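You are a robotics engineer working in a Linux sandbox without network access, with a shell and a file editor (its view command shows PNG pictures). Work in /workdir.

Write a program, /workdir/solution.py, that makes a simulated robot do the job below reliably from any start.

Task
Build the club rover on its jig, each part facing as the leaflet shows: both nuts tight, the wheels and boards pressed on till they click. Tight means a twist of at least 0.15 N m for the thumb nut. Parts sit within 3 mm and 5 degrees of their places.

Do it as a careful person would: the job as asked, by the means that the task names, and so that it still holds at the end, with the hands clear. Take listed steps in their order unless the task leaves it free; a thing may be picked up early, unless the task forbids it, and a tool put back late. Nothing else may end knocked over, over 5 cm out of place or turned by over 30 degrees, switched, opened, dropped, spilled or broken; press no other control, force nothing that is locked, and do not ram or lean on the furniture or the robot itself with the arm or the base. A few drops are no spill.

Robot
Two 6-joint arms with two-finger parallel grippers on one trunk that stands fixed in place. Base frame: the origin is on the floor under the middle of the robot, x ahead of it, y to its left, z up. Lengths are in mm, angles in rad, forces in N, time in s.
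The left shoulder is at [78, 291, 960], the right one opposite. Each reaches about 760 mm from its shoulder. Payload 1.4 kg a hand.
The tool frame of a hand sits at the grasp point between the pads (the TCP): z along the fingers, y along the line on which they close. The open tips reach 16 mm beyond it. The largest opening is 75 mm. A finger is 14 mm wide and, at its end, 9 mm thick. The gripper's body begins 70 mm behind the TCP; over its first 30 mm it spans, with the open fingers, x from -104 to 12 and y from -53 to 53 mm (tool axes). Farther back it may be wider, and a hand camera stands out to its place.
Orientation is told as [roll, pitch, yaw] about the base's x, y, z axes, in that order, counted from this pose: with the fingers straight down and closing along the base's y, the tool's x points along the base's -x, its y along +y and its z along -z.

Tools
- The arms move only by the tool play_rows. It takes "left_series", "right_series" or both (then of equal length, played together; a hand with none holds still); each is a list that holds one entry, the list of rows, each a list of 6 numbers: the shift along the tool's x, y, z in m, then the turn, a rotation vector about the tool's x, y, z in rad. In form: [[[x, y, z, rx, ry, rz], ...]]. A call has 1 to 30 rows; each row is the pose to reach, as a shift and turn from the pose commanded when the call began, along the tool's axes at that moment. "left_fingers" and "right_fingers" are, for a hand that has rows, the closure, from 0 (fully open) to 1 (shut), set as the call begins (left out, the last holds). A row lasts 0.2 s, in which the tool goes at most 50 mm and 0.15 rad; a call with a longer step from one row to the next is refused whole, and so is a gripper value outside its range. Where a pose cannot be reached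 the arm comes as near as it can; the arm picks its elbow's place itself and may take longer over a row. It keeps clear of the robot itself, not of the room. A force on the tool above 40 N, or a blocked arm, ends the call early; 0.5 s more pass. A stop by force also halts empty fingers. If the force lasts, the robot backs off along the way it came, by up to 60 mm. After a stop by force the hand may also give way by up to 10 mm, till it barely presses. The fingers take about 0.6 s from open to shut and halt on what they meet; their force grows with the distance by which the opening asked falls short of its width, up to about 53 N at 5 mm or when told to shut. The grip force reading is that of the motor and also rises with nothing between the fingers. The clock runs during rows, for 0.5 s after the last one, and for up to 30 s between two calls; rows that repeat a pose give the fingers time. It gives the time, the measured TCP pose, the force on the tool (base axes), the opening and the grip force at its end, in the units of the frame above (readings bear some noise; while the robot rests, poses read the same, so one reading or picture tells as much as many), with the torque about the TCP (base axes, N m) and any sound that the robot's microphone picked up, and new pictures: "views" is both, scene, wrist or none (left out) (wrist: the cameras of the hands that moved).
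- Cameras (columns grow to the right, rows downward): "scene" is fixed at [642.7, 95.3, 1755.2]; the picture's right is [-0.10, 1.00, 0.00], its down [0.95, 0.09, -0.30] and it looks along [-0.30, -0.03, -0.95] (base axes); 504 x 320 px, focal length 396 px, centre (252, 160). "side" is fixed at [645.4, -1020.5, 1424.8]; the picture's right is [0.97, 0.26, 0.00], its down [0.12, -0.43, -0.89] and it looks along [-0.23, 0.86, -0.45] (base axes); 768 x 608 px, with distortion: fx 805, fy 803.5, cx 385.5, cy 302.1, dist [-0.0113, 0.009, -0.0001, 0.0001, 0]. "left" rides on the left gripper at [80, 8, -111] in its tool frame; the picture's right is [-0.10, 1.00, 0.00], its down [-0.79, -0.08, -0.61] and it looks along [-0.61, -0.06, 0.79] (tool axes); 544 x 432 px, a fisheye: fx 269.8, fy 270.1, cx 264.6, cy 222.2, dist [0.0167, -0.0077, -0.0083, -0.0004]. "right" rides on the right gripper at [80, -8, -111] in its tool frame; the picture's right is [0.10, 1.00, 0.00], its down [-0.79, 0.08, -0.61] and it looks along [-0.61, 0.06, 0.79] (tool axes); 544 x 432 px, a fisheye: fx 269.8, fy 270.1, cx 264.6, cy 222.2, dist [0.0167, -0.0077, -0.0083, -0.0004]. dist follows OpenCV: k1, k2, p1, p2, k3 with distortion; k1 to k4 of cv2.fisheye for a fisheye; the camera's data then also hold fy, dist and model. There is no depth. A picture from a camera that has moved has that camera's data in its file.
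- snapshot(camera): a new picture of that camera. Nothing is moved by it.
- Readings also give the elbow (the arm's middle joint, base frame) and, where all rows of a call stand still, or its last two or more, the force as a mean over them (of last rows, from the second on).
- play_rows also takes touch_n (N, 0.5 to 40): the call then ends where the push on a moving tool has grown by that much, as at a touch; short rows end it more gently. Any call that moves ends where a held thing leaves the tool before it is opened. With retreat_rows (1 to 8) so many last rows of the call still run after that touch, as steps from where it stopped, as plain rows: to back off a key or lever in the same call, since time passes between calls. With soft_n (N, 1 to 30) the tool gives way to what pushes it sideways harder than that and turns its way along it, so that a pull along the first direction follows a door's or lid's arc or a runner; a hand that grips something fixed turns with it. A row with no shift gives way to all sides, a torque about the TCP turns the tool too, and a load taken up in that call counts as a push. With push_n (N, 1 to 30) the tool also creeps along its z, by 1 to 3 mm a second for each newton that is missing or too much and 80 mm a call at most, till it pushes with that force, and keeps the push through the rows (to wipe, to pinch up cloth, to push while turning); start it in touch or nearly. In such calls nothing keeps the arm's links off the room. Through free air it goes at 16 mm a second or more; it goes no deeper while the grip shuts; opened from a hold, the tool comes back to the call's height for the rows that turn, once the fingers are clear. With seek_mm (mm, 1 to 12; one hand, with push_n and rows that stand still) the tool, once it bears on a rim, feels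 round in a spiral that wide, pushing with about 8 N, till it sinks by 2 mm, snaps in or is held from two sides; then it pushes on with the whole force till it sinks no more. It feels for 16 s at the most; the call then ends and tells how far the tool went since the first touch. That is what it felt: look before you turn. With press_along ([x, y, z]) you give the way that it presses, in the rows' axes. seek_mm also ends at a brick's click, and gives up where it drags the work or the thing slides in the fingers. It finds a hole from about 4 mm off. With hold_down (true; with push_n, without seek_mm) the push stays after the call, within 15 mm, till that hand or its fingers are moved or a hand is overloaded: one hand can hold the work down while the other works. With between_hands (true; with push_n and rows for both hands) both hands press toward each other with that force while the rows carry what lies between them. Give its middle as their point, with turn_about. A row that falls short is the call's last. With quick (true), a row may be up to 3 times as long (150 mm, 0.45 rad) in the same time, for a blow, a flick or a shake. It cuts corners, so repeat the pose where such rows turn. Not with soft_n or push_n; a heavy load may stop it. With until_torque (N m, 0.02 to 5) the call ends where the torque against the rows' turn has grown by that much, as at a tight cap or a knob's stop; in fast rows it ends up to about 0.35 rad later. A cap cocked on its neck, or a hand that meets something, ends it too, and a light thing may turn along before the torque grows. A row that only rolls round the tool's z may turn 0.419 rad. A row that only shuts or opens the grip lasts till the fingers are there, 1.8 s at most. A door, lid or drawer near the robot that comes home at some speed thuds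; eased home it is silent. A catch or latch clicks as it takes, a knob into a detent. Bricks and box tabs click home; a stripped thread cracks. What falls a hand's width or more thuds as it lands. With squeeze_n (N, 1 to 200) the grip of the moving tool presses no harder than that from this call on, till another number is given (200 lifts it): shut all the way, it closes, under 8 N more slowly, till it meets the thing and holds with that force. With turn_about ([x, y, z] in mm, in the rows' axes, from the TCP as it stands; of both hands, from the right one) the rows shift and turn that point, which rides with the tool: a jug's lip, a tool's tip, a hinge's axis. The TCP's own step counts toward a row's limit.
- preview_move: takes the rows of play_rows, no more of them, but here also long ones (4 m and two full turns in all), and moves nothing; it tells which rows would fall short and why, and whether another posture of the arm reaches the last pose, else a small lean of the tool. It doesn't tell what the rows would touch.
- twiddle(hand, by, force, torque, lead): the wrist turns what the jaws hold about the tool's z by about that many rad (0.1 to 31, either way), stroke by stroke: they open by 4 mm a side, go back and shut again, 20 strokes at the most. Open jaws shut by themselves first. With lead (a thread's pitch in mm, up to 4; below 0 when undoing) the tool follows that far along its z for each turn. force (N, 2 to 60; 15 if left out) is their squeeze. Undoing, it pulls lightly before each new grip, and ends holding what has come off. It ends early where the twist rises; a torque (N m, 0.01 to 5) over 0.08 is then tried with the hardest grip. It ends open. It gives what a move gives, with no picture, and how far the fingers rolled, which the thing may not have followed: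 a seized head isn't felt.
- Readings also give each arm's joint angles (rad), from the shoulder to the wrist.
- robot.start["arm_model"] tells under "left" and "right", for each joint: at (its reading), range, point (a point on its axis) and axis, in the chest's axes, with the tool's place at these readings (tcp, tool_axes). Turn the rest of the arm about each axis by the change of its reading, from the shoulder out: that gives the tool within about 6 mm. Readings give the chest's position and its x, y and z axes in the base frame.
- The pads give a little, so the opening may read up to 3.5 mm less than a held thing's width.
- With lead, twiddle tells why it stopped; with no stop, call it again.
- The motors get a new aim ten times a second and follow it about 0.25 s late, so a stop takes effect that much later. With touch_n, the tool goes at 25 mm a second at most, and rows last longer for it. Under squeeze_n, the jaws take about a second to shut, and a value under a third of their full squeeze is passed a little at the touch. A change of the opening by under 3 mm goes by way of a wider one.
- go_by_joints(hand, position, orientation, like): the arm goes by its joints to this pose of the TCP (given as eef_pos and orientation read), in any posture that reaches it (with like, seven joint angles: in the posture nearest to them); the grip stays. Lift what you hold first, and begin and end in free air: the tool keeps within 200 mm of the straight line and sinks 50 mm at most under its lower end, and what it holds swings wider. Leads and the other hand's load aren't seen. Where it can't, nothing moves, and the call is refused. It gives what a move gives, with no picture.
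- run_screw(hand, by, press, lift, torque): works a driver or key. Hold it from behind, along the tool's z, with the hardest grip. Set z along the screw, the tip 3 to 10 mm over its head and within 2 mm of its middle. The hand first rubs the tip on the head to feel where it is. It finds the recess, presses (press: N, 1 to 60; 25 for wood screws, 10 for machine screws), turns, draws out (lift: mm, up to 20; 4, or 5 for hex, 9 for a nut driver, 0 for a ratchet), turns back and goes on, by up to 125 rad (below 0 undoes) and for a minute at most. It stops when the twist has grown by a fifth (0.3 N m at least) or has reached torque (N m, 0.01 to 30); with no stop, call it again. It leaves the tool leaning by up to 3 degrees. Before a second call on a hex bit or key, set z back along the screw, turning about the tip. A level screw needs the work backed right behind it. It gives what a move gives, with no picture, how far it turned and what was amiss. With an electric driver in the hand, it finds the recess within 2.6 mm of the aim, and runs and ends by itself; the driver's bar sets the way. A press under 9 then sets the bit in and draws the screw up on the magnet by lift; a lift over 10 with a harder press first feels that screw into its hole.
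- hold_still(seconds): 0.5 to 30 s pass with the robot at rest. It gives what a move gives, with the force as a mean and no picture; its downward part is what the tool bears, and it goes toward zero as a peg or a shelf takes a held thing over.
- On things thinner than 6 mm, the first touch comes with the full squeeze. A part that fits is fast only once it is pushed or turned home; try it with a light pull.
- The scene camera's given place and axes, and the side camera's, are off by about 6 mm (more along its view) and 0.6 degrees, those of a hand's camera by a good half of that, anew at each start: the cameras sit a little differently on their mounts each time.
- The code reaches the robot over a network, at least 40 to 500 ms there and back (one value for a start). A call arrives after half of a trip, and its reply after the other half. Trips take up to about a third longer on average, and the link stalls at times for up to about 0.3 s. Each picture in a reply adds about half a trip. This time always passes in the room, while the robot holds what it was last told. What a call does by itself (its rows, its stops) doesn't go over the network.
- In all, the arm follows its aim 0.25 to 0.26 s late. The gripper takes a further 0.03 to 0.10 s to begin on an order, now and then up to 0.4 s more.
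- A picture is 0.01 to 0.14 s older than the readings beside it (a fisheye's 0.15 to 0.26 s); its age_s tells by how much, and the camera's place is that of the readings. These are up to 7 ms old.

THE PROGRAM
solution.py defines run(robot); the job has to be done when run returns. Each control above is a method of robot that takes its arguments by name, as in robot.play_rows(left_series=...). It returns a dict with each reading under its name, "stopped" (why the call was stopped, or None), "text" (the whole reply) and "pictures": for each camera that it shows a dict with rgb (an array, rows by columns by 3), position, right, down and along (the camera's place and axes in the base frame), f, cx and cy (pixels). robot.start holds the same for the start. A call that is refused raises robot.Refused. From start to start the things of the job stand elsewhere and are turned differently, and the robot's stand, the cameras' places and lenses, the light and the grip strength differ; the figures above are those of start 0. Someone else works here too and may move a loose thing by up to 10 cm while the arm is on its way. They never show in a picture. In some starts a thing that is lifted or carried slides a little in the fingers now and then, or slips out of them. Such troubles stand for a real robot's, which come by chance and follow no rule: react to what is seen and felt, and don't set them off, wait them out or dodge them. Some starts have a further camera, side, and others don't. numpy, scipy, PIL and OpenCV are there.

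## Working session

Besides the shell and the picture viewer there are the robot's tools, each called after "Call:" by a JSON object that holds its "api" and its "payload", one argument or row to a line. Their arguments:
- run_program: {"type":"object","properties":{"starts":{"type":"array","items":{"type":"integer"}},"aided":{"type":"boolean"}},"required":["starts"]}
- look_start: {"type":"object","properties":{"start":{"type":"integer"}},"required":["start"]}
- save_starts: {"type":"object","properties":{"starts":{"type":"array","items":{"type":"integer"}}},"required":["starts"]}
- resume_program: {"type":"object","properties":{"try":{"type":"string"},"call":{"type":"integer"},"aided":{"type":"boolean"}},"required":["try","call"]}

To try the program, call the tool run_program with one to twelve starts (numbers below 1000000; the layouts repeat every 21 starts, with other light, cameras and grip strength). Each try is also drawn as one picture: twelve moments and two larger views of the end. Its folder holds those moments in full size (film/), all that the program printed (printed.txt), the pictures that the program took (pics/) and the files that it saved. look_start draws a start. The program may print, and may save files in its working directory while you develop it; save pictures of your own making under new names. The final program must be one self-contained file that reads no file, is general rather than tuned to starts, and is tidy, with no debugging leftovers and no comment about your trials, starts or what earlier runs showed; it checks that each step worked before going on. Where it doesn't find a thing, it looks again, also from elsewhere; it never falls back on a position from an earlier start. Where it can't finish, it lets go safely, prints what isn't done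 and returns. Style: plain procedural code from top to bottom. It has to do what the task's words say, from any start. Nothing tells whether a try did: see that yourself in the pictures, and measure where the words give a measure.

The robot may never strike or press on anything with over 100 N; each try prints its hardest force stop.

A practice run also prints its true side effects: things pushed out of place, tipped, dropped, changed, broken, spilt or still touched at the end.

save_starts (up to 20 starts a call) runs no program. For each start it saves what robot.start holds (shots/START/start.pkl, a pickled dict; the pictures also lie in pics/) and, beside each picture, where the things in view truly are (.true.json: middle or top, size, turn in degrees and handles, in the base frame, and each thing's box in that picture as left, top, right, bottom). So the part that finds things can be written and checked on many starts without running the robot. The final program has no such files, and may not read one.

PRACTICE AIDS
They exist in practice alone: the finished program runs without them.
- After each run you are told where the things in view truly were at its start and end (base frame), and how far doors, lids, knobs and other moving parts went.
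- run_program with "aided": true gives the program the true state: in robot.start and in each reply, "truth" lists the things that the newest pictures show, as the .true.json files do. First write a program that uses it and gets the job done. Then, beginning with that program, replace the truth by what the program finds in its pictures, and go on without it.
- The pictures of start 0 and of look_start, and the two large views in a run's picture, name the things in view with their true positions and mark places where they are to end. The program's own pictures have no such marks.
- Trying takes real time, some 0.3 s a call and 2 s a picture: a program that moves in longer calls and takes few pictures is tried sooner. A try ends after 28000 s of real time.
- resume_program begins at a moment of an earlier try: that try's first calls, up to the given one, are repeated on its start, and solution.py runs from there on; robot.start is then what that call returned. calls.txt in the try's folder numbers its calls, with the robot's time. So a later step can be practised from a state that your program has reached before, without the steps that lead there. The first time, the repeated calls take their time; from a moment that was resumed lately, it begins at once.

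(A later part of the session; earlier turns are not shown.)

```bash
cd /workdir/dev/src; cat a_geom.py b_solid.py c_models.py c_parts.py
```

```text
"""Builds the club rover on its jig.

Lengths are in mm. Poses are 4 x 4 matrices in the jig frame unless said otherwise: its origin lies on the
floor under the middle of the chassis, x runs along the wheels' axle, y toward the leaflet and z up.
"""
import heapq
from types import SimpleNamespace as Record

import cv2
import numpy as np
from scipy.optimize import least_squares
from scipy.spatial import ConvexHull
from scipy.spatial.transform import Rotation

HANDS = ("left", "right")
OTHER = {"left": "right", "right": "left"}
EYE = np.eye(4)


class Trouble(Exception):
    """A step did not work out as planned."""


# ---------------------------------------------------------------- poses

def shift(*xyz):
    pose = np.eye(4)
    pose[:3, 3] = np.ravel(xyz)
    return pose


def turn(axis, angle):
    """Pose (or stack of poses) turned about a coordinate axis."""
    angle = np.asarray(angle, float)
    pose = np.zeros(angle.shape + (4, 4))
    i, j = (axis + 1) % 3, (axis + 2) % 3
    pose[..., axis, axis] = pose[..., 3, 3] = 1
    pose[..., i, i] = pose[..., j, j] = np.cos(angle)
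    pose[..., j, i] = np.sin(angle)
    pose[..., i, j] = -np.sin(angle)
    return pose


def pose_of(axes, place):
    pose = shift(place)
    pose[:3, :3] = axes
    return pose


def inverse(pose):
    back = np.zeros_like(pose)
    back[..., :3, :3] = np.swapaxes(pose[..., :3, :3], -1, -2)
    back[..., :3, 3] = -(back[..., :3, :3] @ pose[..., :3, 3:])[..., 0]
    back[..., 3, 3] = 1
    return back


def from_step(step):
    """Pose from a shift and a rotation vector."""
    return pose_of(Rotation.from_rotvec(step[3:]).as_matrix(), step[:3])


def to_step(pose):
    return np.concatenate([pose[..., :3, 3], Rotation.from_matrix(pose[..., :3, :3]).as_rotvec()], -1)


def carry(pose, points):
    """Points moved by a pose, or by each of a stack of poses."""
    if pose.ndim == 2:
        return points @ pose[:3, :3].T + pose[:3, 3]
    return points @ np.swapaxes(pose[..., :3, :3], -1, -2) + pose[..., None, :3, 3]


def norm(vectors):
    return np.linalg.norm(vectors, axis=-1)


def unit(vector):
    return vector / (norm(vector)[..., None] + 1e-12)


def apart(a, b):
    """Distance and angle (degrees) between two poses."""
    step = to_step(inverse(a) @ b)
    return norm(step[..., :3]), np.degrees(norm(step[..., 3:]))


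# ---------------------------------------------------------------- the arms' geometry (robot's base frame)

ARM_FOOT = {"left": np.array([60.0, 300, 960]), "right": np.array([60.0, -300, 960])}
SHOULDER, UPPER_ARM, FOREARM, WRIST, HAND = 20.0, 264.0, (245.0, 0, 60.0), 74.0, (44.0, 0, 166.3)
JOINT_LOW = np.array([-2.5, -1.535, 0.035, -1.535, -1.535, -2.059])
JOINT_HIGH = np.array([2.5, 2.059, 3.054, 1.535, 1.535, 2.059])
FINGERS_DOWN = np.diag([-1.0, 1, -1])


def link_poses(hand, q):
    """Upper arm, forearm, both wrist links and tool at these joint angles."""
    upper = shift(ARM_FOOT[hand]) @ turn(2, q[..., 0]) @ shift(SHOULDER, 0, 0) @ turn(1, q[..., 1])
    fore = upper @ shift(0, 0, UPPER_ARM) @ turn(1, q[..., 2] - np.pi / 2)
    wrist = fore @ shift(FOREARM) @ turn(1, q[..., 3] + np.pi / 2)
    flange = wrist @ shift(0, 0, WRIST) @ turn(0, q[..., 4])
    return upper, fore, wrist, flange, flange @ turn(2, q[..., 5]) @ shift(HAND)


def tool_pose(hand, q):
    return link_poses(hand, q)[-1]


def joint_angles(hand, tool):
    """Joint angles for tool poses, and the room left to the nearest limit (negative: out of reach)."""
    x, z = tool[..., :3, 0], tool[..., :3, 2]
    centre = tool[..., :3, 3] - HAND[0] * x - HAND[2] * z - ARM_FOOT[hand]
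    swing = np.arctan2(centre[..., 1], centre[..., 0])
    cos, sin = np.cos(swing), np.sin(swing)
    pitch = np.arctan2(-z[..., 2], z[..., 0] * cos + z[..., 1] * sin)
    lean = np.arcsin(np.clip(z[..., 0] * sin - z[..., 1] * cos, -1, 1))
    out = np.hypot(centre[..., 0], centre[..., 1]) - SHOULDER - WRIST * np.cos(pitch)
    up = centre[..., 2] + WRIST * np.sin(pitch)
    span, fore = np.hypot(out, up), np.hypot(FOREARM[0], FOREARM[2])
    bend = np.arccos(np.clip((span ** 2 - UPPER_ARM ** 2 - fore ** 2) / (2 * UPPER_ARM * fore), -1, 1))
    shoulder = np.arctan2(out, up) - np.arctan2(fore * np.sin(bend), UPPER_ARM + fore * np.cos(bend))
    elbow = bend + np.arctan2(FOREARM[2], FOREARM[0])
    level = np.stack([-np.sin(pitch) * cos, -np.sin(pitch) * sin, -np.cos(pitch)], -1)
    roll = np.arctan2((np.cross(level, x) * z).sum(-1), (level * x).sum(-1))
    q = np.stack([swing, shoulder, elbow, pitch - shoulder - elbow + np.pi / 2, lean, roll], -1)
    room = np.minimum(q - JOINT_LOW, JOINT_HIGH - q).min(-1)
    return q, np.minimum(room, (UPPER_ARM + fore - span) / 100)


def read_pose(reply, hand):
    axes = Rotation.from_euler("xyz", reply[hand + "_orientation"]).as_matrix() @ FINGERS_DOWN
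    return pose_of(axes, reply[hand + "_eef_pos"])


def pointing(place, heading, tilt=0.0):
    """Tool pose with the fingers tilted from straight down toward a heading (both in degrees)."""
    return shift(place) @ turn(2, np.radians(heading)) @ turn(1, -np.radians(tilt)) @ pose_of(FINGERS_DOWN, (0, 0, 0))


# ---------------------------------------------------------------- cameras

def camera_pose(picture):
    u, _, v = np.linalg.svd(np.array([picture["right"], picture["down"], picture["along"]]).T)
    return pose_of(u @ v, picture["position"])


def project(view, points):
    """Pixels of points given in the camera's axes."""
    x, y, z = points[..., 0], points[..., 1], points[..., 2]
    if view.fisheye:
        radius = np.hypot(x, y) + 1e-9
        angle = np.arctan2(radius, z)
        scale = angle * np.polyval(view.bend, np.minimum(angle * angle, 1.9)) / radius
    else:
        z = np.maximum(z, 1)
        scale = np.polyval(view.bend, np.minimum((x * x + y * y) / (z * z), 1)) / z
    return np.stack([x * scale, y * scale], -1) * view.focal + view.centre


def rays(view, pixels):
    """Unit rays through pixels, in the camera's axes."""
    flat = (pixels - view.centre) / view.focal
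    radius = norm(flat)[..., None] + 1e-9
    angle = radius
    for _ in range(4):
        angle = radius / np.polyval(view.bend, np.minimum(angle * angle, 1.9))
    if not view.fisheye:
        angle = np.arctan(angle)
    return np.concatenate([flat / radius * np.sin(angle), np.cos(angle)], -1)


def in_picture(view, pixels):
    inside = ((pixels > 3) & (pixels < np.array(view.rgb.shape[1::-1]) - 4)).all(-1)
    return inside & (norm(pixels - view.centre) < view.focal[0]) if view.fisheye else inside


def sample(image, pixels):
    """Values of an image at a 2-D array of pixels."""
    return cv2.remap(image, pixels.astype(np.float32), None, cv2.INTER_LINEAR, borderMode=cv2.BORDER_REPLICATE)


def pixel_grid(view, pitch):
    rows, columns = view.rgb.shape[:2]
    grid = np.mgrid[pitch // 2:columns:pitch, pitch // 2:rows:pitch].reshape(2, -1).T
    return grid[in_picture(view, grid)]


def new_view(picture, pose):
    """A picture with its lens and the pose of its camera."""
    fisheye = picture.get("model") == "fisheye"
    k = list(picture["dist"]) if picture.get("dist") is not None else [0] * 5
    view = Record(rgb=picture["rgb"], pose=pose, fisheye=fisheye, near=[], hand=None,
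                  bend=k[3::-1] + [1] if fisheye else [k[4], k[1], k[0], 1],
                  focal=np.array([picture["f"], picture.get("fy") or picture["f"]]),
                  centre=np.array([picture["cx"], picture["cy"]]) - 0.5)
    set_gain(view, np.ones(3))
    return view


def set_gain(view, gain):
    view.gain = np.float32(gain)
    view.image = cv2.GaussianBlur(view.rgb * view.gain, (0, 0), 0.6)


# ---------------------------------------------------------------- painted convex solids

# Typical colour, and how widely the brightness varies.
PAINTS = {
    "mat": (82, 118, 101, 1), "wood": (158, 137, 92, 1), "table": (199, 204, 198, 1), "paper": (209, 211, 207, 1),
    "blue": (28, 59, 127, 1), "navy": (71, 98, 127, 1), "white": (195, 203, 205, 1.2), "socket": (48, 53, 60, 1),
    "slot": (34, 36, 37, 1), "stud": (90, 78, 47, 1.5), "steel": (120, 128, 124, 2.2), "grey": (58, 60, 66, 1.2),
    "black": (30, 31, 33, 1.1), "brass": (105, 83, 29, 2), "bore": (55, 42, 15, 1.3), "yellow": (225, 188, 28, 1.2),
    "red": (190, 35, 33, 1.1), "hole": (55, 35, 32, 1.5), "orange": (175, 74, 26, 1.3), "hub": (100, 106, 100, 1.4),
    "cell": (43, 143, 77, 1.1), "copper": (180, 85, 45, 1.3), "green": (29, 90, 46, 1.1), "maroon": (142, 31, 28, 1.1),
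    "trimmer": (45, 90, 185, 1), "teal": (25, 86, 92, 1.2), "mesh": (70, 76, 79, 1.2), "gold": (150, 135, 75, 1.6),
}
PAINT_INDEX = {name: index for index, name in enumerate(PAINTS)}


def tone(rgb):
    """Two hue values and the log of the brightness, scaled so that 1 is a typical spread."""
    red, green, blue = np.moveaxis(np.asarray(rgb, np.float32), -1, 0)
    total = red + green + blue + 60
    return np.stack([11 * (red - green) / total, 6.5 * (red + green - 2 * blue) / total, 2.2 * np.log(total)], -1)


COLOURS = np.array([paint[:3] for paint in PAINTS.values()], float)
TONES = tone(COLOURS)
TONE_SPREADS = np.array([(1, 1, paint[3]) for paint in PAINTS.values()], np.float32)


def likeness(tones, paint):
    """From 1 to 0: how well tones fit a paint. Paint -1 is unknown."""
    unlike = (((tones - TONES[paint]) / TONE_SPREADS[paint]) ** 2).sum(-1)
    return np.where(paint < 0, 0.5, 1 / (1 + unlike / 2.5))


def loft(paint, *rings):
    """Convex solid through rings of corners."""
    rings = np.array(rings, float)
    corners = rings.reshape(-1, 3)
    planes = ConvexHull(corners).equations
    planes = planes[np.unique(planes.round(4) + 0.0, axis=0, return_index=True)[1]]
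    edges = np.concatenate([np.stack([rings, np.roll(rings, 1, 1)], 2), np.stack([rings[:-1], rings[1:]], 2)])
    middle = (corners.min(0) + corners.max(0)) / 2
    return Record(paint=PAINT_INDEX[paint], planes=planes, edges=edges.reshape(-1, 2, 3), corners=corners,
                  middle=middle, radius=norm(corners - middle).max())


def box(paint, *spans):
    """Each span is a pair of bounds, or a width about zero."""
    x, y, z = [(-span / 2, span / 2) if np.isscalar(span) else span for span in spans]
    return loft(paint, *[[(x[0], y[0], h), (x[1], y[0], h), (x[1], y[1], h), (x[0], y[1], h)] for h in z])


def about(middle, width):
    return middle - width / 2, middle + width / 2


def rod(paint, axis, middle, *stations, sides=16):
    """Round solid along an axis; each station is a place on the axis and the diameter there."""
    angles = np.arange(sides) * 2 * np.pi / sides
    circle = np.c_[np.cos(angles), np.sin(angles)] * (1 + (np.pi / sides) ** 2 / 3) / 2
    return loft(paint, *[np.insert(circle * across + middle, axis, at, 1) for at, across in stations])


def moved(solid, pose):
    normals = solid.planes[:, :3] @ pose[:3, :3].T
    return Record(paint=solid.paint, planes=np.c_[normals, solid.planes[:, 3] - normals @ pose[:3, 3]], edges=carry(pose, solid.edges),
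                  corners=carry(pose, solid.corners), middle=carry(pose, solid.middle), radius=solid.radius)


def model(solids, pitch=2.0, counts=None):
    """Solids with points along their edges."""
    edges = np.concatenate([solid.edges for solid in solids])
    owner = np.repeat(np.arange(len(solids)), [len(solid.edges) for solid in solids])
    along = edges[:, 1] - edges[:, 0]
    if counts is None:
        counts = np.maximum(1, np.round(norm(along) / np.maximum(pitch, 0.35 * np.sqrt(norm(along))))).astype(int)
    edge = np.repeat(np.arange(len(edges)), counts)
    share = np.concatenate([(np.arange(count) + 0.5) / count for count in counts])
    return Record(solids=solids, counts=counts, points=edges[edge, 0] + along[edge] * share[:, None],
                  along=unit(along[edge]), owner=owner[edge], corners=np.concatenate([s.corners for s in solids]),
                  middles=np.array([s.middle for s in solids]), radii=np.array([s.radius for s in solids]))


def cast(scene, eye, directions):
    """What rays from the pose `eye` meet in a list of (model, pose): depth, paint, index in the list, solid."""
    depth = np.full(len(directions), 1e4)
    paint, thing, piece = np.full((3, len(directions)), -1)
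    for index, (shape, pose) in enumerate(scene):
        local = inverse(pose) @ eye
        origin, ways = local[:3, 3], directions @ local[:3, :3].T
        toward = shape.middles - origin
        tangent = (toward ** 2).sum(1) - shape.radii ** 2
        passes = (toward @ ways.T > np.sqrt(np.maximum(tangent, 0))[:, None]) | (tangent < 0)[:, None]
        for number in np.flatnonzero(passes.any(1)):
            solid, chosen = shape.solids[number], np.flatnonzero(passes[number])
            slope = solid.planes[:, :3] @ ways[chosen].T + 1e-12
            reach = -(solid.planes[:, :3] @ origin + solid.planes[:, 3])[:, None] / slope
            enters, leaves = np.where(slope < 0, reach, -1e9).max(0), np.where(slope > 0, reach, 1e9).min(0)
            hit = (enters < leaves) & (enters > 0) & (enters < depth[chosen])
            chosen = chosen[hit]
            depth[chosen], paint[chosen], thing[chosen], piece[chosen] = enters[hit], solid.paint, index, number
    return depth, paint, thing, piece


def distance_to(shape, points):
    """Lower bound of each point's distance from a model; negative inside."""
    return np.min([(points @ s.planes[:, :3].T + s.planes[:, 3]).max(-1) for s in shape.solids], 0)


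# ---------------------------------------------------------------- the bench, the chassis and the gripper

TABLE, MAT, DECK = 740.0, 750.0, 773.6
SIDES = (-1, 1)
STUD = (27.3, 56.15)
STUD_TOP, SOCKET_TOP = DECK + 40.3, DECK + 8.4
BATTERY_BAY, MOTOR_BAY = (0.0, 47.75), (46.55, 46.2)
CONTROLLER_SOCKET, SONAR_SOCKET, LINE_SOCKET = (18.16, -20.8), (0.0, -59.1), (0.0, -80.3)


def frame(paint, x, y, z, wall):
    return [box(paint, (x[0], x[0] + wall), y, z), box(paint, (x[1] - wall, x[1]), y, z),
            box(paint, (x[0] + wall, x[1] - wall), (y[0], y[0] + wall), z),
            box(paint, (x[0] + wall, x[1] - wall), (y[1] - wall, y[1]), z)]


def socket(x, y, width, length):
    return [box("socket", about(x, width), about(y, length), (DECK, SOCKET_TOP)),
            box("slot", about(x, width - 4.9), about(y, length - 4.9), (SOCKET_TOP, SOCKET_TOP + 0.02))]


def chassis_solids():
    walls = (DECK, DECK + 5.5)
    solids = [box("blue", 120, 172, (DECK - 1.8, DECK))]
    solids += frame("white", (-19, 19), about(BATTERY_BAY[1], 64.3), walls, 2.37)
    solids += socket(*SONAR_SOCKET, 15.9, 7.3) + socket(*LINE_SOCKET, 26.05, 7.3)
    for side in SIDES:
        stud = (side * STUD[0], STUD[1])
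        solids += frame("white", about(side * MOTOR_BAY[0], 24.9), about(MOTOR_BAY[1], 71.35), walls, 2.37)
        solids += socket(side * CONTROLLER_SOCKET[0], CONTROLLER_SOCKET[1], 7.3, 44.05)
        solids += [rod("stud", 2, stud, (DECK, 7.6), (DECK + 22.4, 7.6), sides=12),
                   rod("steel", 2, stud, (DECK + 22.4, 4.7), (STUD_TOP, 4.7), sides=12)]
    return solids


def bench_solids():
    """The table, both work boards and the wooden blocks that are fixed to the green one."""
    block = 765.5
    solids = [box("table", (-500, 620), (-204.3, 560), (TABLE - 30, TABLE)),
              box("wood", 720, (-164.9, 144.9), (TABLE, MAT - 0.02)), box("mat", 712.5, (-161.1, 141.1), (MAT - 1, MAT)),
              box("wood", (366.2, 606), (65.9, 486), (TABLE, MAT - 0.02)), box("navy", (370, 602), (69.7, 482), (MAT - 1, MAT)),
              box("paper", (-346.2, -245.5), (-159.3, -144.8), (MAT, MAT + 0.2)),
              box("wood", about(260.4, 89), (-79.6, 99.8), (MAT, block))]
    for x, y, width, length in ((242.2, 61.2, 2.6, 41.3), (278.6, 61.2, 2.6, 41.3), (260.4, -9.5, 10.8, 2.6), (260.4, -71.7, 20.8, 2.6)):
        solids.append(box("slot", about(x, width), about(y, length), (block, block + 0.02)))
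    for side in SIDES:
        solids += [box("wood", about(side * 64.85, 7.5), (-49.8, -15.4), (MAT, 772.7)),
                   box("wood", about(side * 47.8, 14.4), (87, 92.3), (MAT, 772.3)),
                   box("wood", about(side * 48.7, 12.3), (-93.5, -88.2), (MAT, 772.7)),
                   box("wood", about(side * 48, 14.8), 172, (MAT, 771.6)),
                   box("wood", about(side * 160.8, 29.4), about(65.5, 58.2), (MAT, 760.2)),
                   box("wood", about(-260.8 + side * 35.1, 7.4), about(-80, 39.4), (MAT, 757.8))]
    return solids


def finger_solids(gap):
    """Both fingers in the tool's frame. Each section: z, x from and to, thickness at both of these."""
    sections = ((15.5, -4.6, 5.8, 2.7, 2.7), (6.3, -13.6, 6.1, 3.4, 4.3), (-12, -26.8, 6.3, 4, 7.3), (-38.4, -60, 6.3, 4, 18.3))
    solids = []
    for side in SIDES:
        rings = [[(x, side * (gap / 2 + y), z) for x, y in ((back, 0), (front, 0), (front, thick), (back, thin))]
                 for z, back, front, thin, thick in sections]
        solids += [loft("grey", near, far) for near, far in zip(rings, rings[1:])]
    return solids


BENCH = model(bench_solids(), 3)
CHASSIS = model(chassis_solids(), 2)
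SETTING = model(BENCH.solids + CHASSIS.solids, 3)
PALM = model([box("grey", (-104, 12), 130, (-111, -44)), box("grey", (-70, 6), 125, (-44, -38.4))])


# ---------------------------------------------------------------- the parts, each in the axes that it has when built in

def battery_solids():
    solids = [box("black", 32, 57, (-9.5, -2))] + frame("black", (-16, 16), (-28.5, 28.5), (-2, 6), 1.2)
    for side in SIDES:
        solids += [rod("cell", 1, (side * 7.5, 2), (-side * 24.4, 14.3), (side * 12.9, 14.3)),
                   rod("copper", 1, (side * 7.5, 2), (side * 12.9, 14.3), (side * 24.4, 14.3))]
    return solids


def bevelled(paint, width, height, bevel, y):
    x, z = width / 2, height / 2
    ring = [(x, z - bevel), (x - bevel, z), (bevel - x, z), (-x, z - bevel)]
    ring += [(-a, -b) for a, b in ring]
    return loft(paint, *[[(a, at, b) for a, b in ring] for at in y])


def motor_solids():
    return [bevelled("yellow", 18.6, 22.2, 1, (-2.9, 31.7)), box("yellow", 8.2, (-15, -2.9), 21.8),
            bevelled("steel", 16.4, 19.6, 4, (-25.6, -2.9)), bevelled("black", 16, 18, 1.5, (-31.7, -25.6)),
            rod("white", 0, (SHAFT_Y, 0), (9.3, 7.5), (15.2, 7.5), sides=12),
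            rod("white", 0, (SHAFT_Y, 0), (15.2, 4.6), (23, 4.6), sides=12)]


def clamp_solids():
    return [box("red", 108, 22, 8)] + [rod("hole", 2, (side * 27.1, 0), (-4.02, 6.3), (4.02, 6.3), sides=12) for side in SIDES]


def nut_solids():
    return [rod("brass", 2, (0, 0), (-2, 22.7), (6.4, 22.7), (7, 21.5), sides=24), rod("brass", 2, (0, 0), (-7, 13), (-2, 13)),
            rod("bore", 2, (0, 0), (-7.02, 5.5), (7.02, 5.5), sides=10)]


def wheel_solids():
    return [rod("black", 0, (0, 0), (-8, 52), (-6, 56), (6, 56), (8, 52), sides=32),
            rod("orange", 0, (0, 0), (0, 41.7), (8.02, 41.7), sides=24), rod("hub", 0, (0, 0), (-8.02, 41.4), (0, 41.4), sides=24)]


def controller_solids():
    solids = [box("green", 43.9, 52, (-1.6, 0)), box("steel", 12.7, (10, 25.5), (0, 9)),
              box("black", 12.9, about(-6.1, 12.9), (0, 1.5)), box("red", about(12, 4.6), about(-18.2, 4.6), (0, 2.8))]
    for side in SIDES:
        x = side * CONTROLLER_SOCKET[0]
        solids += [box("black", about(x, 6.8), 42.5, (-8.6, -1.6)), box("gold", about(x, 0.8), 39, (-14.7, -8.6))]
    return solids


def line_sensor_solids():
    return [box("maroon", 75.8, 28.7, (-1.6, 0)), box("black", 75.6, (-14, -2.9), (-24.6, -1.6)),
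            box("black", 24.2, about(10.7, 6.5), (-8.6, -1.6)), box("gold", 19, about(10.7, 0.8), (-14.7, -8.6))
            ] + [box("trimmer", about(14 * place, 4.7), about(-7.6, 4.7), (0, 2.9)) for place in range(-2, 3)]


def sonar_solids():
    solids = [box("teal", 45, 1.6, 20.6), box("black", 14, 6.5, (-15.4, -8.5)), box("gold", 9.2, 0.8, (-21.5, -15.4))]
    for side in SIDES:
        solids += [rod("steel", 1, (side * 13, 0), (-12.6, 15.6), (-0.8, 15.6)),
                   rod("mesh", 1, (side * 13, 0), (-12.62, 12.3), (-12, 12.3))]
    return solids


def pad_points(gap, outside=True):
    """Points on the bulk of both fingers, or on their inner faces alone, in the tool's frame."""
    points = []
    for z, back, thick in ((16, -7, 9), (11, -7, 9), (5.5, -31, 10), (-1, -31, 10), (-7, -31, 10), (-13, -52, 16), (-22, -52, 17),
                           (-30, -62, 22), (-39, -62, 22)):
        for x in np.linspace(back, 7, int((7 - back) / (4.6 - min(z, 0) / 8)) + 1):
            points += [(x, side * (gap / 2 + y * thick), z) for side in SIDES for y in ((0, 0.5, 1) if outside else (0,))]
    return np.array(points)


def body_points(gap):
    """Points on the gripper's body, its camera and the wrist, in the tool's frame."""
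    half = max(55, gap / 2 + 27)
    blocks = (((-104, 12), half, (-100, -44)), ((-95, 5), 50, (-200, -100)), ((66, 95), 22, (-136, -106)), ((12, 66), 12, (-130, -112)))
    points = []
    for x, y, z in blocks:
        counts = [int((b - a) / 22) + 2 for a, b in (x, (-y, y), z)]
        grid = np.stack(np.meshgrid(*[np.linspace(0, 1, count) for count in counts]), -1).reshape(-1, 3)
        grid = grid[((grid == 0) | (grid == 1)).any(1)]
        points.append(grid * (x[1] - x[0], 2 * y, z[1] - z[0]) + (x[0], -y, z[0]))
    return np.concatenate(points)


def grasps_of(shape, pinches):
    """Tool poses in a part's frame, their widths and costs. A pinch is an axis, a width and spots to hold."""
    poses, widths, costs = [], [], []
    for axis, width, spots in pinches:
        skin = np.r_[pad_points(width + 1.5, False), pad_points(width + 9, False)]
        for rank, spot in enumerate(spots):
            for way in SIDES:
                start = pose_of(np.roll(np.diag([1.0, way, way]), axis - 1, 0), spot)
                for depth in (4, 8, 12):
                    tools = start @ turn(1, np.radians(np.arange(0, 360, 5))) @ shift(0, 0, -depth)
                    tools = tools[distance_to(shape, carry(tools, skin)).min(1) > 0]
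                    tools = tools[distance_to(shape, carry(tools, body_points(width)[::3])).min(1) > 6]
                    poses += list(tools)
                    widths += [width] * len(tools)
                    costs += [0.5 * rank / len(spots) + (depth / 12) ** 2 * 0.5] * len(tools)
    return Record(poses=np.array(poses), widths=np.array(widths), costs=np.array(costs))


def new_kind(name, solids, pinches, turns=(EYE,), round_about=None):
    """`turns` leave the part as it is; a round part may turn freely about one axis."""
    shape = model(solids, 1.5)
    if round_about is not None:
        turns = turn(round_about, np.radians(np.arange(0, 360, 15)))
    return Record(name=name, shape=shape, turns=np.array(turns), round_about=round_about, pinches=pinches, grasps=None,
                  middle=(shape.corners.min(0) + shape.corners.max(0)) / 2, radius=np.ptp(shape.corners, axis=0).max() / 2)


SHAFT_Y = 20.1
HALF_TURNS = [turn(axis, np.pi) for axis in range(3)]
BATTERY = new_kind("battery holder", battery_solids(), [(0, 32, [(0, y, z) for y in (0, -15, 15, -22, 22) for z in (1.5, 3.5)]), (1, 57.5, [(0, 0, 1)])],
                   (EYE, HALF_TURNS[2]))
MOTOR = new_kind("motor", motor_solids(), [(0, 18.8, [(0, y, z) for y in (0, -13, -19, -25) for z in (3, -3)]), (2, 22.2, [(0, 4, 0)])])
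CLAMP = new_kind("clamp", clamp_solids(), [(1, 22, [(x, 0, 0) for x in (0, 12, -12, 44, -44)])], [EYE] + HALF_TURNS)
NUT = new_kind("thumb nut", nut_solids(), [(1, 22.7, [(0, 0, 3), (0, 0, 5)])], round_about=2)
WHEEL = new_kind("wheel", wheel_solids(), [(0, 16, [(0, 0, 22)]), (1, 56, [(0, 0, 0), (3, 0, 0)])], round_about=0)
CONTROLLER = new_kind("controller", controller_solids(), [(0, 43.9, [(0, 0, -1), (0, -8, -1)]), (1, 52, [(0, 0, -1)])])
LINE_SENSOR = new_kind("line sensor", line_sensor_solids(), [(1, 28.7, [(x, 0, -2) for x in (0, 14, -14, 28, -28)]),
                                                              (2, 24.6, [(x, -8.5, -12.3) for x in (7, -7, 21, -21, 34, -34)])])
SONAR = new_kind("sonar", sonar_solids(), [(0, 45, [(0, -1, 2), (0, -1, 6)]), (1, 13.4, [(13, -5.9, 2), (-13, -5.9, 2)]),
                                           (2, 20.6, [(16, 0, 0), (-16, 0, 0)])])


def new_parts():
    """The parts in the leaflet's order, each with its place, the way that it goes in and how far."""
    def part(kind, home, stroke, drop, way=(0, 0, -1), side=0):
        return Record(kind=kind, name={-1: "left ", 0: "", 1: "right "}[side] + kind.name, home=home, stroke=stroke, drop=drop,
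                      way=np.array(way, float), side=side, pose=None, done=False)
    axle, board = DECK + 11.2, SOCKET_TOP + 8.6
    parts = [part(BATTERY, shift(*BATTERY_BAY, DECK + 9.5), 5.5, 1)]
    parts += [part(MOTOR, shift(side * MOTOR_BAY[0], MOTOR_BAY[1], axle) @ turn(1, np.pi * (side < 0)), 5.5, 1, side=side) for side in SIDES]
    parts += [part(CLAMP, shift(0, STUD[1], DECK + 26.4), 18, 7)]
    parts += [part(NUT, shift(side * STUD[0], STUD[1], DECK + 37.4), 10, 0, side=side) for side in SIDES]
    parts += [part(WHEEL, shift(side * 69.8, MOTOR_BAY[1] + SHAFT_Y, axle) @ turn(2, np.pi * (side < 0)), 8, 0, (-side, 0, 0), side)
              for side in SIDES]
    parts += [part(CONTROLLER, shift(0, CONTROLLER_SOCKET[1], board), 6, 2), part(LINE_SENSOR, shift(0, LINE_SOCKET[1] - 10.7, board), 6, 2),
              part(SONAR, shift(*SONAR_SOCKET, SOCKET_TOP + 15.4), 6, 0)]
    return parts
```

```bash
cd /workdir/dev/src; cat d_track.py e_calib.py g_clear.py
```

```text
# ---------------------------------------------------------------- fitting a model's edges to pictures

def outline(view, shape, pose, others):
    """The visible edge points with different paints on their sides: indices, pixels, normals and those paints."""
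    local = inverse(view.pose) @ pose
    points = carry(local, shape.points)
    pixels, depth = project(view, points), norm(points)
    along = project(view, points + 0.2 * shape.along @ local[:3, :3].T) - pixels
    index = np.flatnonzero(in_picture(view, pixels) & (points[:, 2] > 10) & (norm(along) * depth > 0.05 * view.focal[0]))
    pixels, normals = pixels[index], unit(along[index, ::-1] * (-1, 1))
    met = cast([(shape, pose)] + others, view.pose, rays(view, np.r_[pixels - 0.4 * normals, pixels + 0.4 * normals]))
    reach, paint, thing, piece = [values.reshape(2, -1) for values in met]
    seen = ((thing == 0) & (piece == shape.owner[index])).any(0) & (paint[0] != paint[1])
    seen &= reach.min(0) > depth[index] * (1 - 3 / view.focal[0])
    return index[seen], pixels[seen], normals[seen], paint[:, seen]


def edge_candidates(view, shape, pose, others, reach):
    """For each outline point, the three best edges of the picture within `reach` pixels across it."""
    index, pixels, normals, paint = outline(view, shape, pose, others + view.near)
    if not len(index):
        return index, pixels, normals, np.zeros((0, 3)), np.zeros((0, 3))
    steps = np.arange(-reach - 2, reach + 2.01, 0.5)
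    across, along = pixels[:, None] + steps[:, None] * normals[:, None], normals[:, None, ::-1] * (1, -1)
    colour = sum(sample(view.image, across + side * along) for side in (-1, 0, 1)) / 3
    slope, tones = norm(colour[:, 2:] - colour[:, :-2])[:, 2:-2], tone(colour)
    first, second = paint[:, :, None]
    change = tones[:, 6:] - tones[:, :-6]
    agrees = np.where((first < 0) | (second < 0), 0.7, (unit(change) * unit(TONES[second] - TONES[first])).sum(-1))
    power = np.clip(agrees, 0, 1) * np.minimum(norm(change) / 1.5, 1)
    power *= np.sqrt(likeness(tones[:, :-6], first) * likeness(tones[:, 6:], second))
    before, here, after = slope[:, :-2], slope[:, 1:-1], slope[:, 2:]
    power = power[:, 1:-1] * ((here > before) & (here >= after) & (here > 2.5))
    offset = steps[4:-4] + 0.25 * (before - after) / np.minimum(before + after - 2 * here, -1e-6)
    best = np.argsort(-power, 1)[:, :3]
    return index, pixels, normals, np.take_along_axis(offset, best, 1), np.take_along_axis(power, best, 1)


def pull_of_edges(at, offsets, power, sigma):
    """How far each outline point should move, and how sure that is."""
    weight = power * np.exp(-0.5 * np.minimum(((offsets - at[:, None]) / sigma) ** 2, 50))
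    total = weight.sum(1)
    return (weight * (offsets - at[:, None])).sum(1) / (total + 1e-9), total / (total + 0.15)


def fit_edges(shape, pose, views, others, spread, reaches, pivot=EYE, prior=None):
    """Refines a pose. `spread` is the doubt about the prior, as a step of the frame `pivot` of the model.

    Gives the pose, the share of the outline that was found, its number of points and the pose's information.
    """
    prior = pose if prior is None else prior
    belief = np.linalg.inv(spread if np.ndim(spread) == 2 else np.diag(np.square(spread, dtype=float)))
    sizes = np.array([0.1, 0.1, 0.1, 0.001, 0.001, 0.001])
    nudges = np.array([EYE] + [pivot @ from_step(step) @ inverse(pivot) for step in np.diag(sizes)])
    for reach in reaches:
        found = [edge_candidates(view, shape, pose, others, reach) for view in views]
        for sigma in np.geomspace(max(0.6 * reach, 0.8), max(0.12 * reach, 0.6), 6):
            information, pull = belief.copy(), -belief @ to_step(inverse(prior @ pivot) @ pose @ pivot)
            sure = count = 0
            for view, (index, pixels, normals, offsets, power) in zip(views, found):
                moved = project(view, carry(inverse(view.pose) @ pose @ nudges, shape.points[index]))
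                at = ((moved - pixels) * normals).sum(-1)
                slopes = (at[1:] - at[0]) / sizes[:, None]
                wanted, weight = pull_of_edges(at[0], offsets, power, sigma)
                sure, count = sure + weight.sum(), count + len(weight)
                weighted = slopes * weight / (1.5 * sigma) ** 2
                information += weighted @ slopes.T
                pull += weighted @ wanted
            pose = pose @ pivot @ from_step(np.linalg.solve(information, pull)) @ inverse(pivot)
    return Record(pose=pose, score=sure / max(count, 1), count=count, information=information)


# ---------------------------------------------------------------- where the hands truly are
#
# The readings miss the true pose by degrees. For each arm a Kalman filter learns the errors from the poses at which
# its camera sees the bench: stand (6), joint zeros (6), sag (3), camera mount (6) and a local remainder (6).

STAND, ZEROS, SAG, MOUNT, LOCAL = slice(0, 6), slice(6, 12), slice(12, 15), slice(15, 21), slice(21, 27)
LOCAL_DOUBT = np.array([0.8] * 3 + [0.0025] * 3)
FIRST_DOUBT = np.r_[12, 12, 4, 0.01, 0.015, 0.02, [0.035] * 6, [0.015] * 3, [2.5] * 3, [0.006] * 3, LOCAL_DOUBT]
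SIGHT_DOUBT = np.array([0.15] * 3 + [0.0006] * 3)


def stand_pose(job, arm, errors):
    foot = shift(ARM_FOOT[arm.hand])
    return inverse(job.jig) @ foot @ from_step(errors[STAND]) @ inverse(foot)


def joint_errors(q, errors):
    upper, fore = np.sin(q[..., 1]), np.sin(q[..., 1] + q[..., 2] - 0.24)
    hand = np.sin(q[..., 1:4].sum(-1))
    sag = np.zeros(q.shape)
    sag[..., 1:4] = np.stack([0.6 * upper + 0.4 * fore, fore + 0.5 * hand, hand], -1) * errors[SAG]
    return errors[ZEROS] + sag


def true_tool(job, arm, q, errors=None):
    """Where the tool is when the joints read q."""
    errors = arm.errors if errors is None else errors
    return stand_pose(job, arm, errors) @ tool_pose(arm.hand, q + joint_errors(q, errors)) @ from_step(errors[LOCAL])


def solve(job, arm, tools):
    """The joint readings at which the tool truly is at these poses, and the room left to the limits."""
    wanted = inverse(stand_pose(job, arm, arm.errors)) @ tools @ inverse(from_step(arm.errors[LOCAL]))
    true_q, room = joint_angles(arm.hand, wanted)
    q = true_q - joint_errors(true_q - joint_errors(true_q, arm.errors), arm.errors)
    return q, np.minimum(room, joint_angles(arm.hand, tool_pose(arm.hand, q))[1] - (q[..., 2] < 0.3))


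def mount_pose(arm, errors=None):
    return arm.mount @ from_step((arm.errors if errors is None else errors)[MOUNT])


def expected_camera(job, arm):
    """The camera's pose by the filter, and how each error would move it."""
    def camera(errors):
        return true_tool(job, arm, arm.q, errors) @ mount_pose(arm, errors)
    sizes = FIRST_DOUBT / 100
    pose = camera(arm.errors)
    return pose, (to_step(inverse(pose) @ np.array([camera(arm.errors + step) for step in np.diag(sizes)])) / sizes[:, None]).T


def learn(arm, slopes, surprise, noise):
    gain = arm.doubt @ slopes.T @ np.linalg.inv(slopes @ arm.doubt @ slopes.T + noise)
    arm.errors = arm.errors + gain @ surprise
    arm.doubt = arm.doubt - gain @ slopes @ arm.doubt


def forget_locally(arm):
    """The local remainder fades as the arm moves on."""
    keep = np.ones(len(FIRST_DOUBT))
    keep[LOCAL] = 0.9 * np.exp(-norm(arm.q - arm.q_seen) / 0.4)
    arm.errors, arm.q_seen = arm.errors * keep, arm.q
    arm.doubt = arm.doubt * np.outer(keep, keep) + np.diag((1.00002 - keep ** 2) * FIRST_DOUBT ** 2)


def painted_points(view, scene, pitch):
    """Points of the first model of a scene as a grid of pixels sees them, with their paints and pixels."""
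    pixels = pixel_grid(view, pitch)
    ways = rays(view, pixels)
    depth, paint, thing, _ = cast(scene + view.near, view.pose, ways)
    seen = thing == 0
    return carry(view.pose, ways[seen] * depth[seen, None]), paint[seen], pixels[seen]


def colour_match(view, points, paint, poses):
    """How well painted points match the picture at each pose of a stack."""
    pixels = project(view, carry(inverse(view.pose) @ poses, points))
    return np.where(in_picture(view, pixels), likeness(tone(sample(view.image, pixels)), paint), 0.4).mean(-1)


def balance_colours(view, scene):
    """Evens out the camera's exposure and cast by the green mat, or by whatever else is known."""
    _, paint, pixels = painted_points(view, scene, 9)
    seen = view.rgb[pixels[:, 1], pixels[:, 0]] + 1.0
    ratio = COLOURS[paint] / seen
    on_mat = (paint == PAINT_INDEX["mat"]) & (seen[:, 1] > 1.1 * seen[:, 0]) & (seen[:, 1] > seen[:, 2])
    if on_mat.sum() > 30:
        set_gain(view, np.median(ratio[on_mat], 0))
    elif len(ratio) > 30:
        set_gain(view, view.gain * np.median(ratio[:, 1]) / view.gain[1])


def find_jig(picture):
    """The jig's pose in the base frame from the fixed camera overhead, and how well it matches."""
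    view = new_view(picture, camera_pose(picture))
    set_gain(view, 125 / view.rgb.mean((0, 1)) ** 0.5 / view.rgb.mean() ** 0.5)
    floor = np.mgrid[-420:421:28, -200:201:20].reshape(2, -1).T
    floor = np.r_[floor, np.mgrid[-50:51:12, -80:81:14].reshape(2, -1).T, np.mgrid[225:300:14, -70:91:20].reshape(2, -1).T]
    ways = np.c_[floor, np.full(len(floor), -5000)]
    depth, paint, _, _ = cast([(SETTING, EYE)], shift(0, 0, MAT + 5000), unit(ways))
    points = unit(ways) * depth[:, None] + (0, 0, MAT + 5000)
    best, spans = np.array([480.0, 30, -np.pi / 2]), np.array([160, 260, 1.3])
    for counts in ((9, 14, 19), (7, 7, 7), (7, 7, 7)):
        tried = best + np.stack(np.meshgrid(*[np.linspace(-1, 1, n) for n in counts]), -1).reshape(-1, 3) * spans
        poses = turn(2, tried[:, 2])
        poses[:, :2, 3] = tried[:, :2]
        chosen = colour_match(view, points, paint, poses).argmax()
        best, spans, jig = tried[chosen], 2.4 * spans / np.array(counts), poses[chosen]
        balance_colours(view, [(SETTING, jig)])
    found = fit_edges(SETTING, jig, [view], [], (15, 15, 0.01, 1e-5, 1e-5, 0.05), (6, 3, 2))
    return found.pose, found.score


def aim_roughly(view, setting, doubt):
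    """Turns a view's camera to where the bench's colours match best."""
    for span in (3 * doubt, 0.8 * doubt):
        points, paint, _ = painted_points(view, [(setting, EYE)], 14)
        if len(points) < 30:
            return
        turns = np.tile(EYE, (7 ** 3, 1, 1))
        turns[:, :3, :3] = Rotation.from_rotvec(np.mgrid[-1:1:7j, -1:1:7j, -1:1:7j].reshape(3, -1).T * span).as_matrix()
        match = colour_match(view, points, paint, view.pose @ inverse(turns) @ inverse(view.pose))
        place_view(view, view.pose @ turns[match.argmax()])
        balance_colours(view, [(setting, EYE)])


def place_view(view, pose):
    """Moves a view's camera, and with it the gripper in front of it."""
    view.near = [(shape, pose @ inverse(view.pose) @ at) for shape, at in view.near]
    view.pose = pose


def known_parts(job, but=None):
    return [(part.kind.shape, part.pose) for part in job.parts if part.pose is not None and part is not but]


def hand_view(job, arm, picture):
    """Places a hand camera's picture by the bench in it, and lets the arm's filter learn from that."""
    forget_locally(arm)
    expected, slopes = expected_camera(job, arm)
    doubt = slopes @ arm.doubt @ slopes.T
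    view = new_view(picture, expected)
    tool = expected @ inverse(mount_pose(arm))
    view.hand, view.near = arm.hand, [(PALM, tool), (model(finger_solids(arm.gap), 20), tool)]
    set_gain(view, arm.gain)
    others = known_parts(job)
    balance_colours(view, [(job.setting, EYE)] + others)
    angle = np.sqrt(np.diag(doubt)[3:].max() + np.diag(doubt)[:3].max() / 250 ** 2)
    if angle > 0.015:
        aim_roughly(view, job.setting, min(angle, 0.05))
    reaches = (10, 5, 2) if angle > 0.008 else (5, 2)
    found = fit_edges(job.setting, EYE, [view], others, 4 * doubt, reaches, expected, view.pose @ inverse(expected))
    view.score = found.score
    view.sure = found.score > 0.25 and found.score * found.count > 40
    if view.sure:
        seen = found.information - np.linalg.inv(4 * doubt) + np.diag([1e-4] * 3 + [1.0] * 3)
        step = to_step(inverse(expected) @ inverse(found.pose) @ view.pose)
        learn(arm, slopes, np.linalg.solve(seen, found.information @ step), 12 * np.linalg.inv(seen) + np.diag(SIGHT_DOUBT ** 2))
        arm.gain = view.gain
    place_view(view, true_tool(job, arm, arm.q) @ mount_pose(arm))
    return view


def calibrate_mount(arm, views):
    """Learns how the camera sits on the gripper from the open fingers in its pictures."""
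    seen = [Record(**{**vars(view), "pose": mount_pose(arm), "near": [(PALM, EYE)]}) for view in views]
    found = fit_edges(model(finger_solids(arm.gap), 1.5), EYE, seen, [], np.diag(FIRST_DOUBT[MOUNT] ** 2), (12, 6, 3, 2), seen[0].pose)
    if found.score > 0.3:
        step = to_step(inverse(seen[0].pose) @ inverse(found.pose) @ seen[0].pose)
        noise = np.linalg.inv(found.information) * len(views) + np.diag(SIGHT_DOUBT ** 2)
        learn(arm, np.eye(len(FIRST_DOUBT))[MOUNT], step, noise)
    return found.score > 0.3


def new_arm(reply, hand):
    read = read_pose(reply, hand)
    q = joint_angles(hand, read)[0]
    return Record(hand=hand, aim=read, lost=True, q=q, q_seen=q, gap=reply[hand + "_finger_gap"], held=None, grip=None,
                  errors=np.zeros(len(FIRST_DOUBT)), doubt=np.diag(FIRST_DOUBT ** 2), gain=np.ones(3),
                  mount=inverse(read) @ camera_pose(reply["pictures"][hand]))


# ---------------------------------------------------------------- keeping clear

MAP_CORNER, MAP_SIZE = np.array([-700, -620]), (1400, 1100)
ROBOT_PLATE = model([box("grey", (-200, 180), 930, (800, 858))] + [
    rod("grey", 2, ARM_FOOT[hand][:2], (858, 130), (1010, 130), sides=8) for hand in HANDS], 50)
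STUD_ROOM = model([rod("steel", 2, (side * STUD[0], STUD[1]), (DECK, 8), (STUD_TOP, 8), sides=8) for side in SIDES], 50)
OBSTACLES = model([box("paper", 500, (184 + 6 * n, 400), (TABLE, TABLE + 12 * n + 6)) for n in range(23)] + [
    box("black", (400, 640), (75, 500), (TABLE, 800)), box("black", (-520, -385), (85, 300), (TABLE, 753))], 50)


def height_map(job, without=()):
    """Heights of all that stands on the bench, a cell a millimetre: with a small margin and with a wider one."""
    things = [(job.setting, EYE), (STUD_ROOM, job.chassis), (OBSTACLES, EYE), (ROBOT_PLATE, inverse(job.jig))]
    things += [(part.kind.shape, part.pose) for part in job.parts if part.pose is not None and not any(part is p for p in without)]
    tops = [carry(pose, solid.corners) for shape, pose in things for solid in shape.solids]
    heights = np.full(MAP_SIZE[::-1], TABLE, np.float32)
    for corners in sorted(tops, key=lambda corners: corners[:, 2].max()):
        outline_ = cv2.convexHull(np.round(corners[:, :2] - MAP_CORNER).astype(np.int32))
        cv2.fillConvexPoly(heights, outline_, float(max(TABLE, corners[:, 2].max())))
    return [cv2.dilate(heights, np.ones((size, size))) for size in (1, 7, 25)]


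def clearance(heights, poses, points):
    """Least height above the map of points that ride on each pose."""
    places = carry(poses.astype(np.float32), points.astype(np.float32))
    cells = np.clip((places[..., :2] - MAP_CORNER + 0.5).astype(np.int32), 0, np.array(MAP_SIZE) - 1)
    return (places[..., 2] - heights[cells[..., 1], cells[..., 0]]).min(-1)


def opening_for(width):
    return min(75.0, width + 14)


def reach_cost(job, arm, tools):
    q, room = solve(job, arm, tools)
    return np.where(room > 0.035, 0.06 / np.maximum(room, 0.01), np.inf)


def grasp_costs(job, arm, kind, pose, maps, slack, lift):
    """The cost of each grasp on a part at this pose (infinite: it can't be had), and the best tool pose for each.

    The fingers need `slack` of room on each side, and the hand must also reach the pose shifted by `lift`.
    """
    if kind.grasps is None:
        kind.grasps = grasps_of(kind.shape, kind.pinches)
    grasps = kind.grasps
    tools = pose @ kind.turns[:, None] @ grasps.poses
    cost = np.where(tools[..., 2, 2] < -0.45, grasps.costs + 1 + tools[..., 2, 2], np.inf)
    for change in (lambda t: t, lambda t: shift(lift) @ t, lambda t: t @ shift(0, 0, -STANDOFF)):
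        left = np.isfinite(cost)
        cost[left] += reach_cost(job, arm, change(tools[left])) / 3
    for width in np.unique(grasps.widths):
        gap = min(75, width + 2 * slack)
        for points, tight, wide, need in ((body_points(gap), 1, 2, 3), (np.r_[pad_points(gap), pad_points(width, False)[:30]], 0, 1, 1)):
            left = np.isfinite(cost) & (grasps.widths == width)
            if left.any():
                cost[left] += np.where(clearance(maps[tight], tools[left], points) > need, 0, np.inf)
                left &= np.isfinite(cost)
                cost[left] += np.clip(1 - clearance(maps[wide], tools[left], points) / (4 * need), 0, 1) * 0.7
    best = cost.argmin(0)
    return cost.min(0), tools[best, np.arange(len(best))]


STANDOFF = 35.0
```

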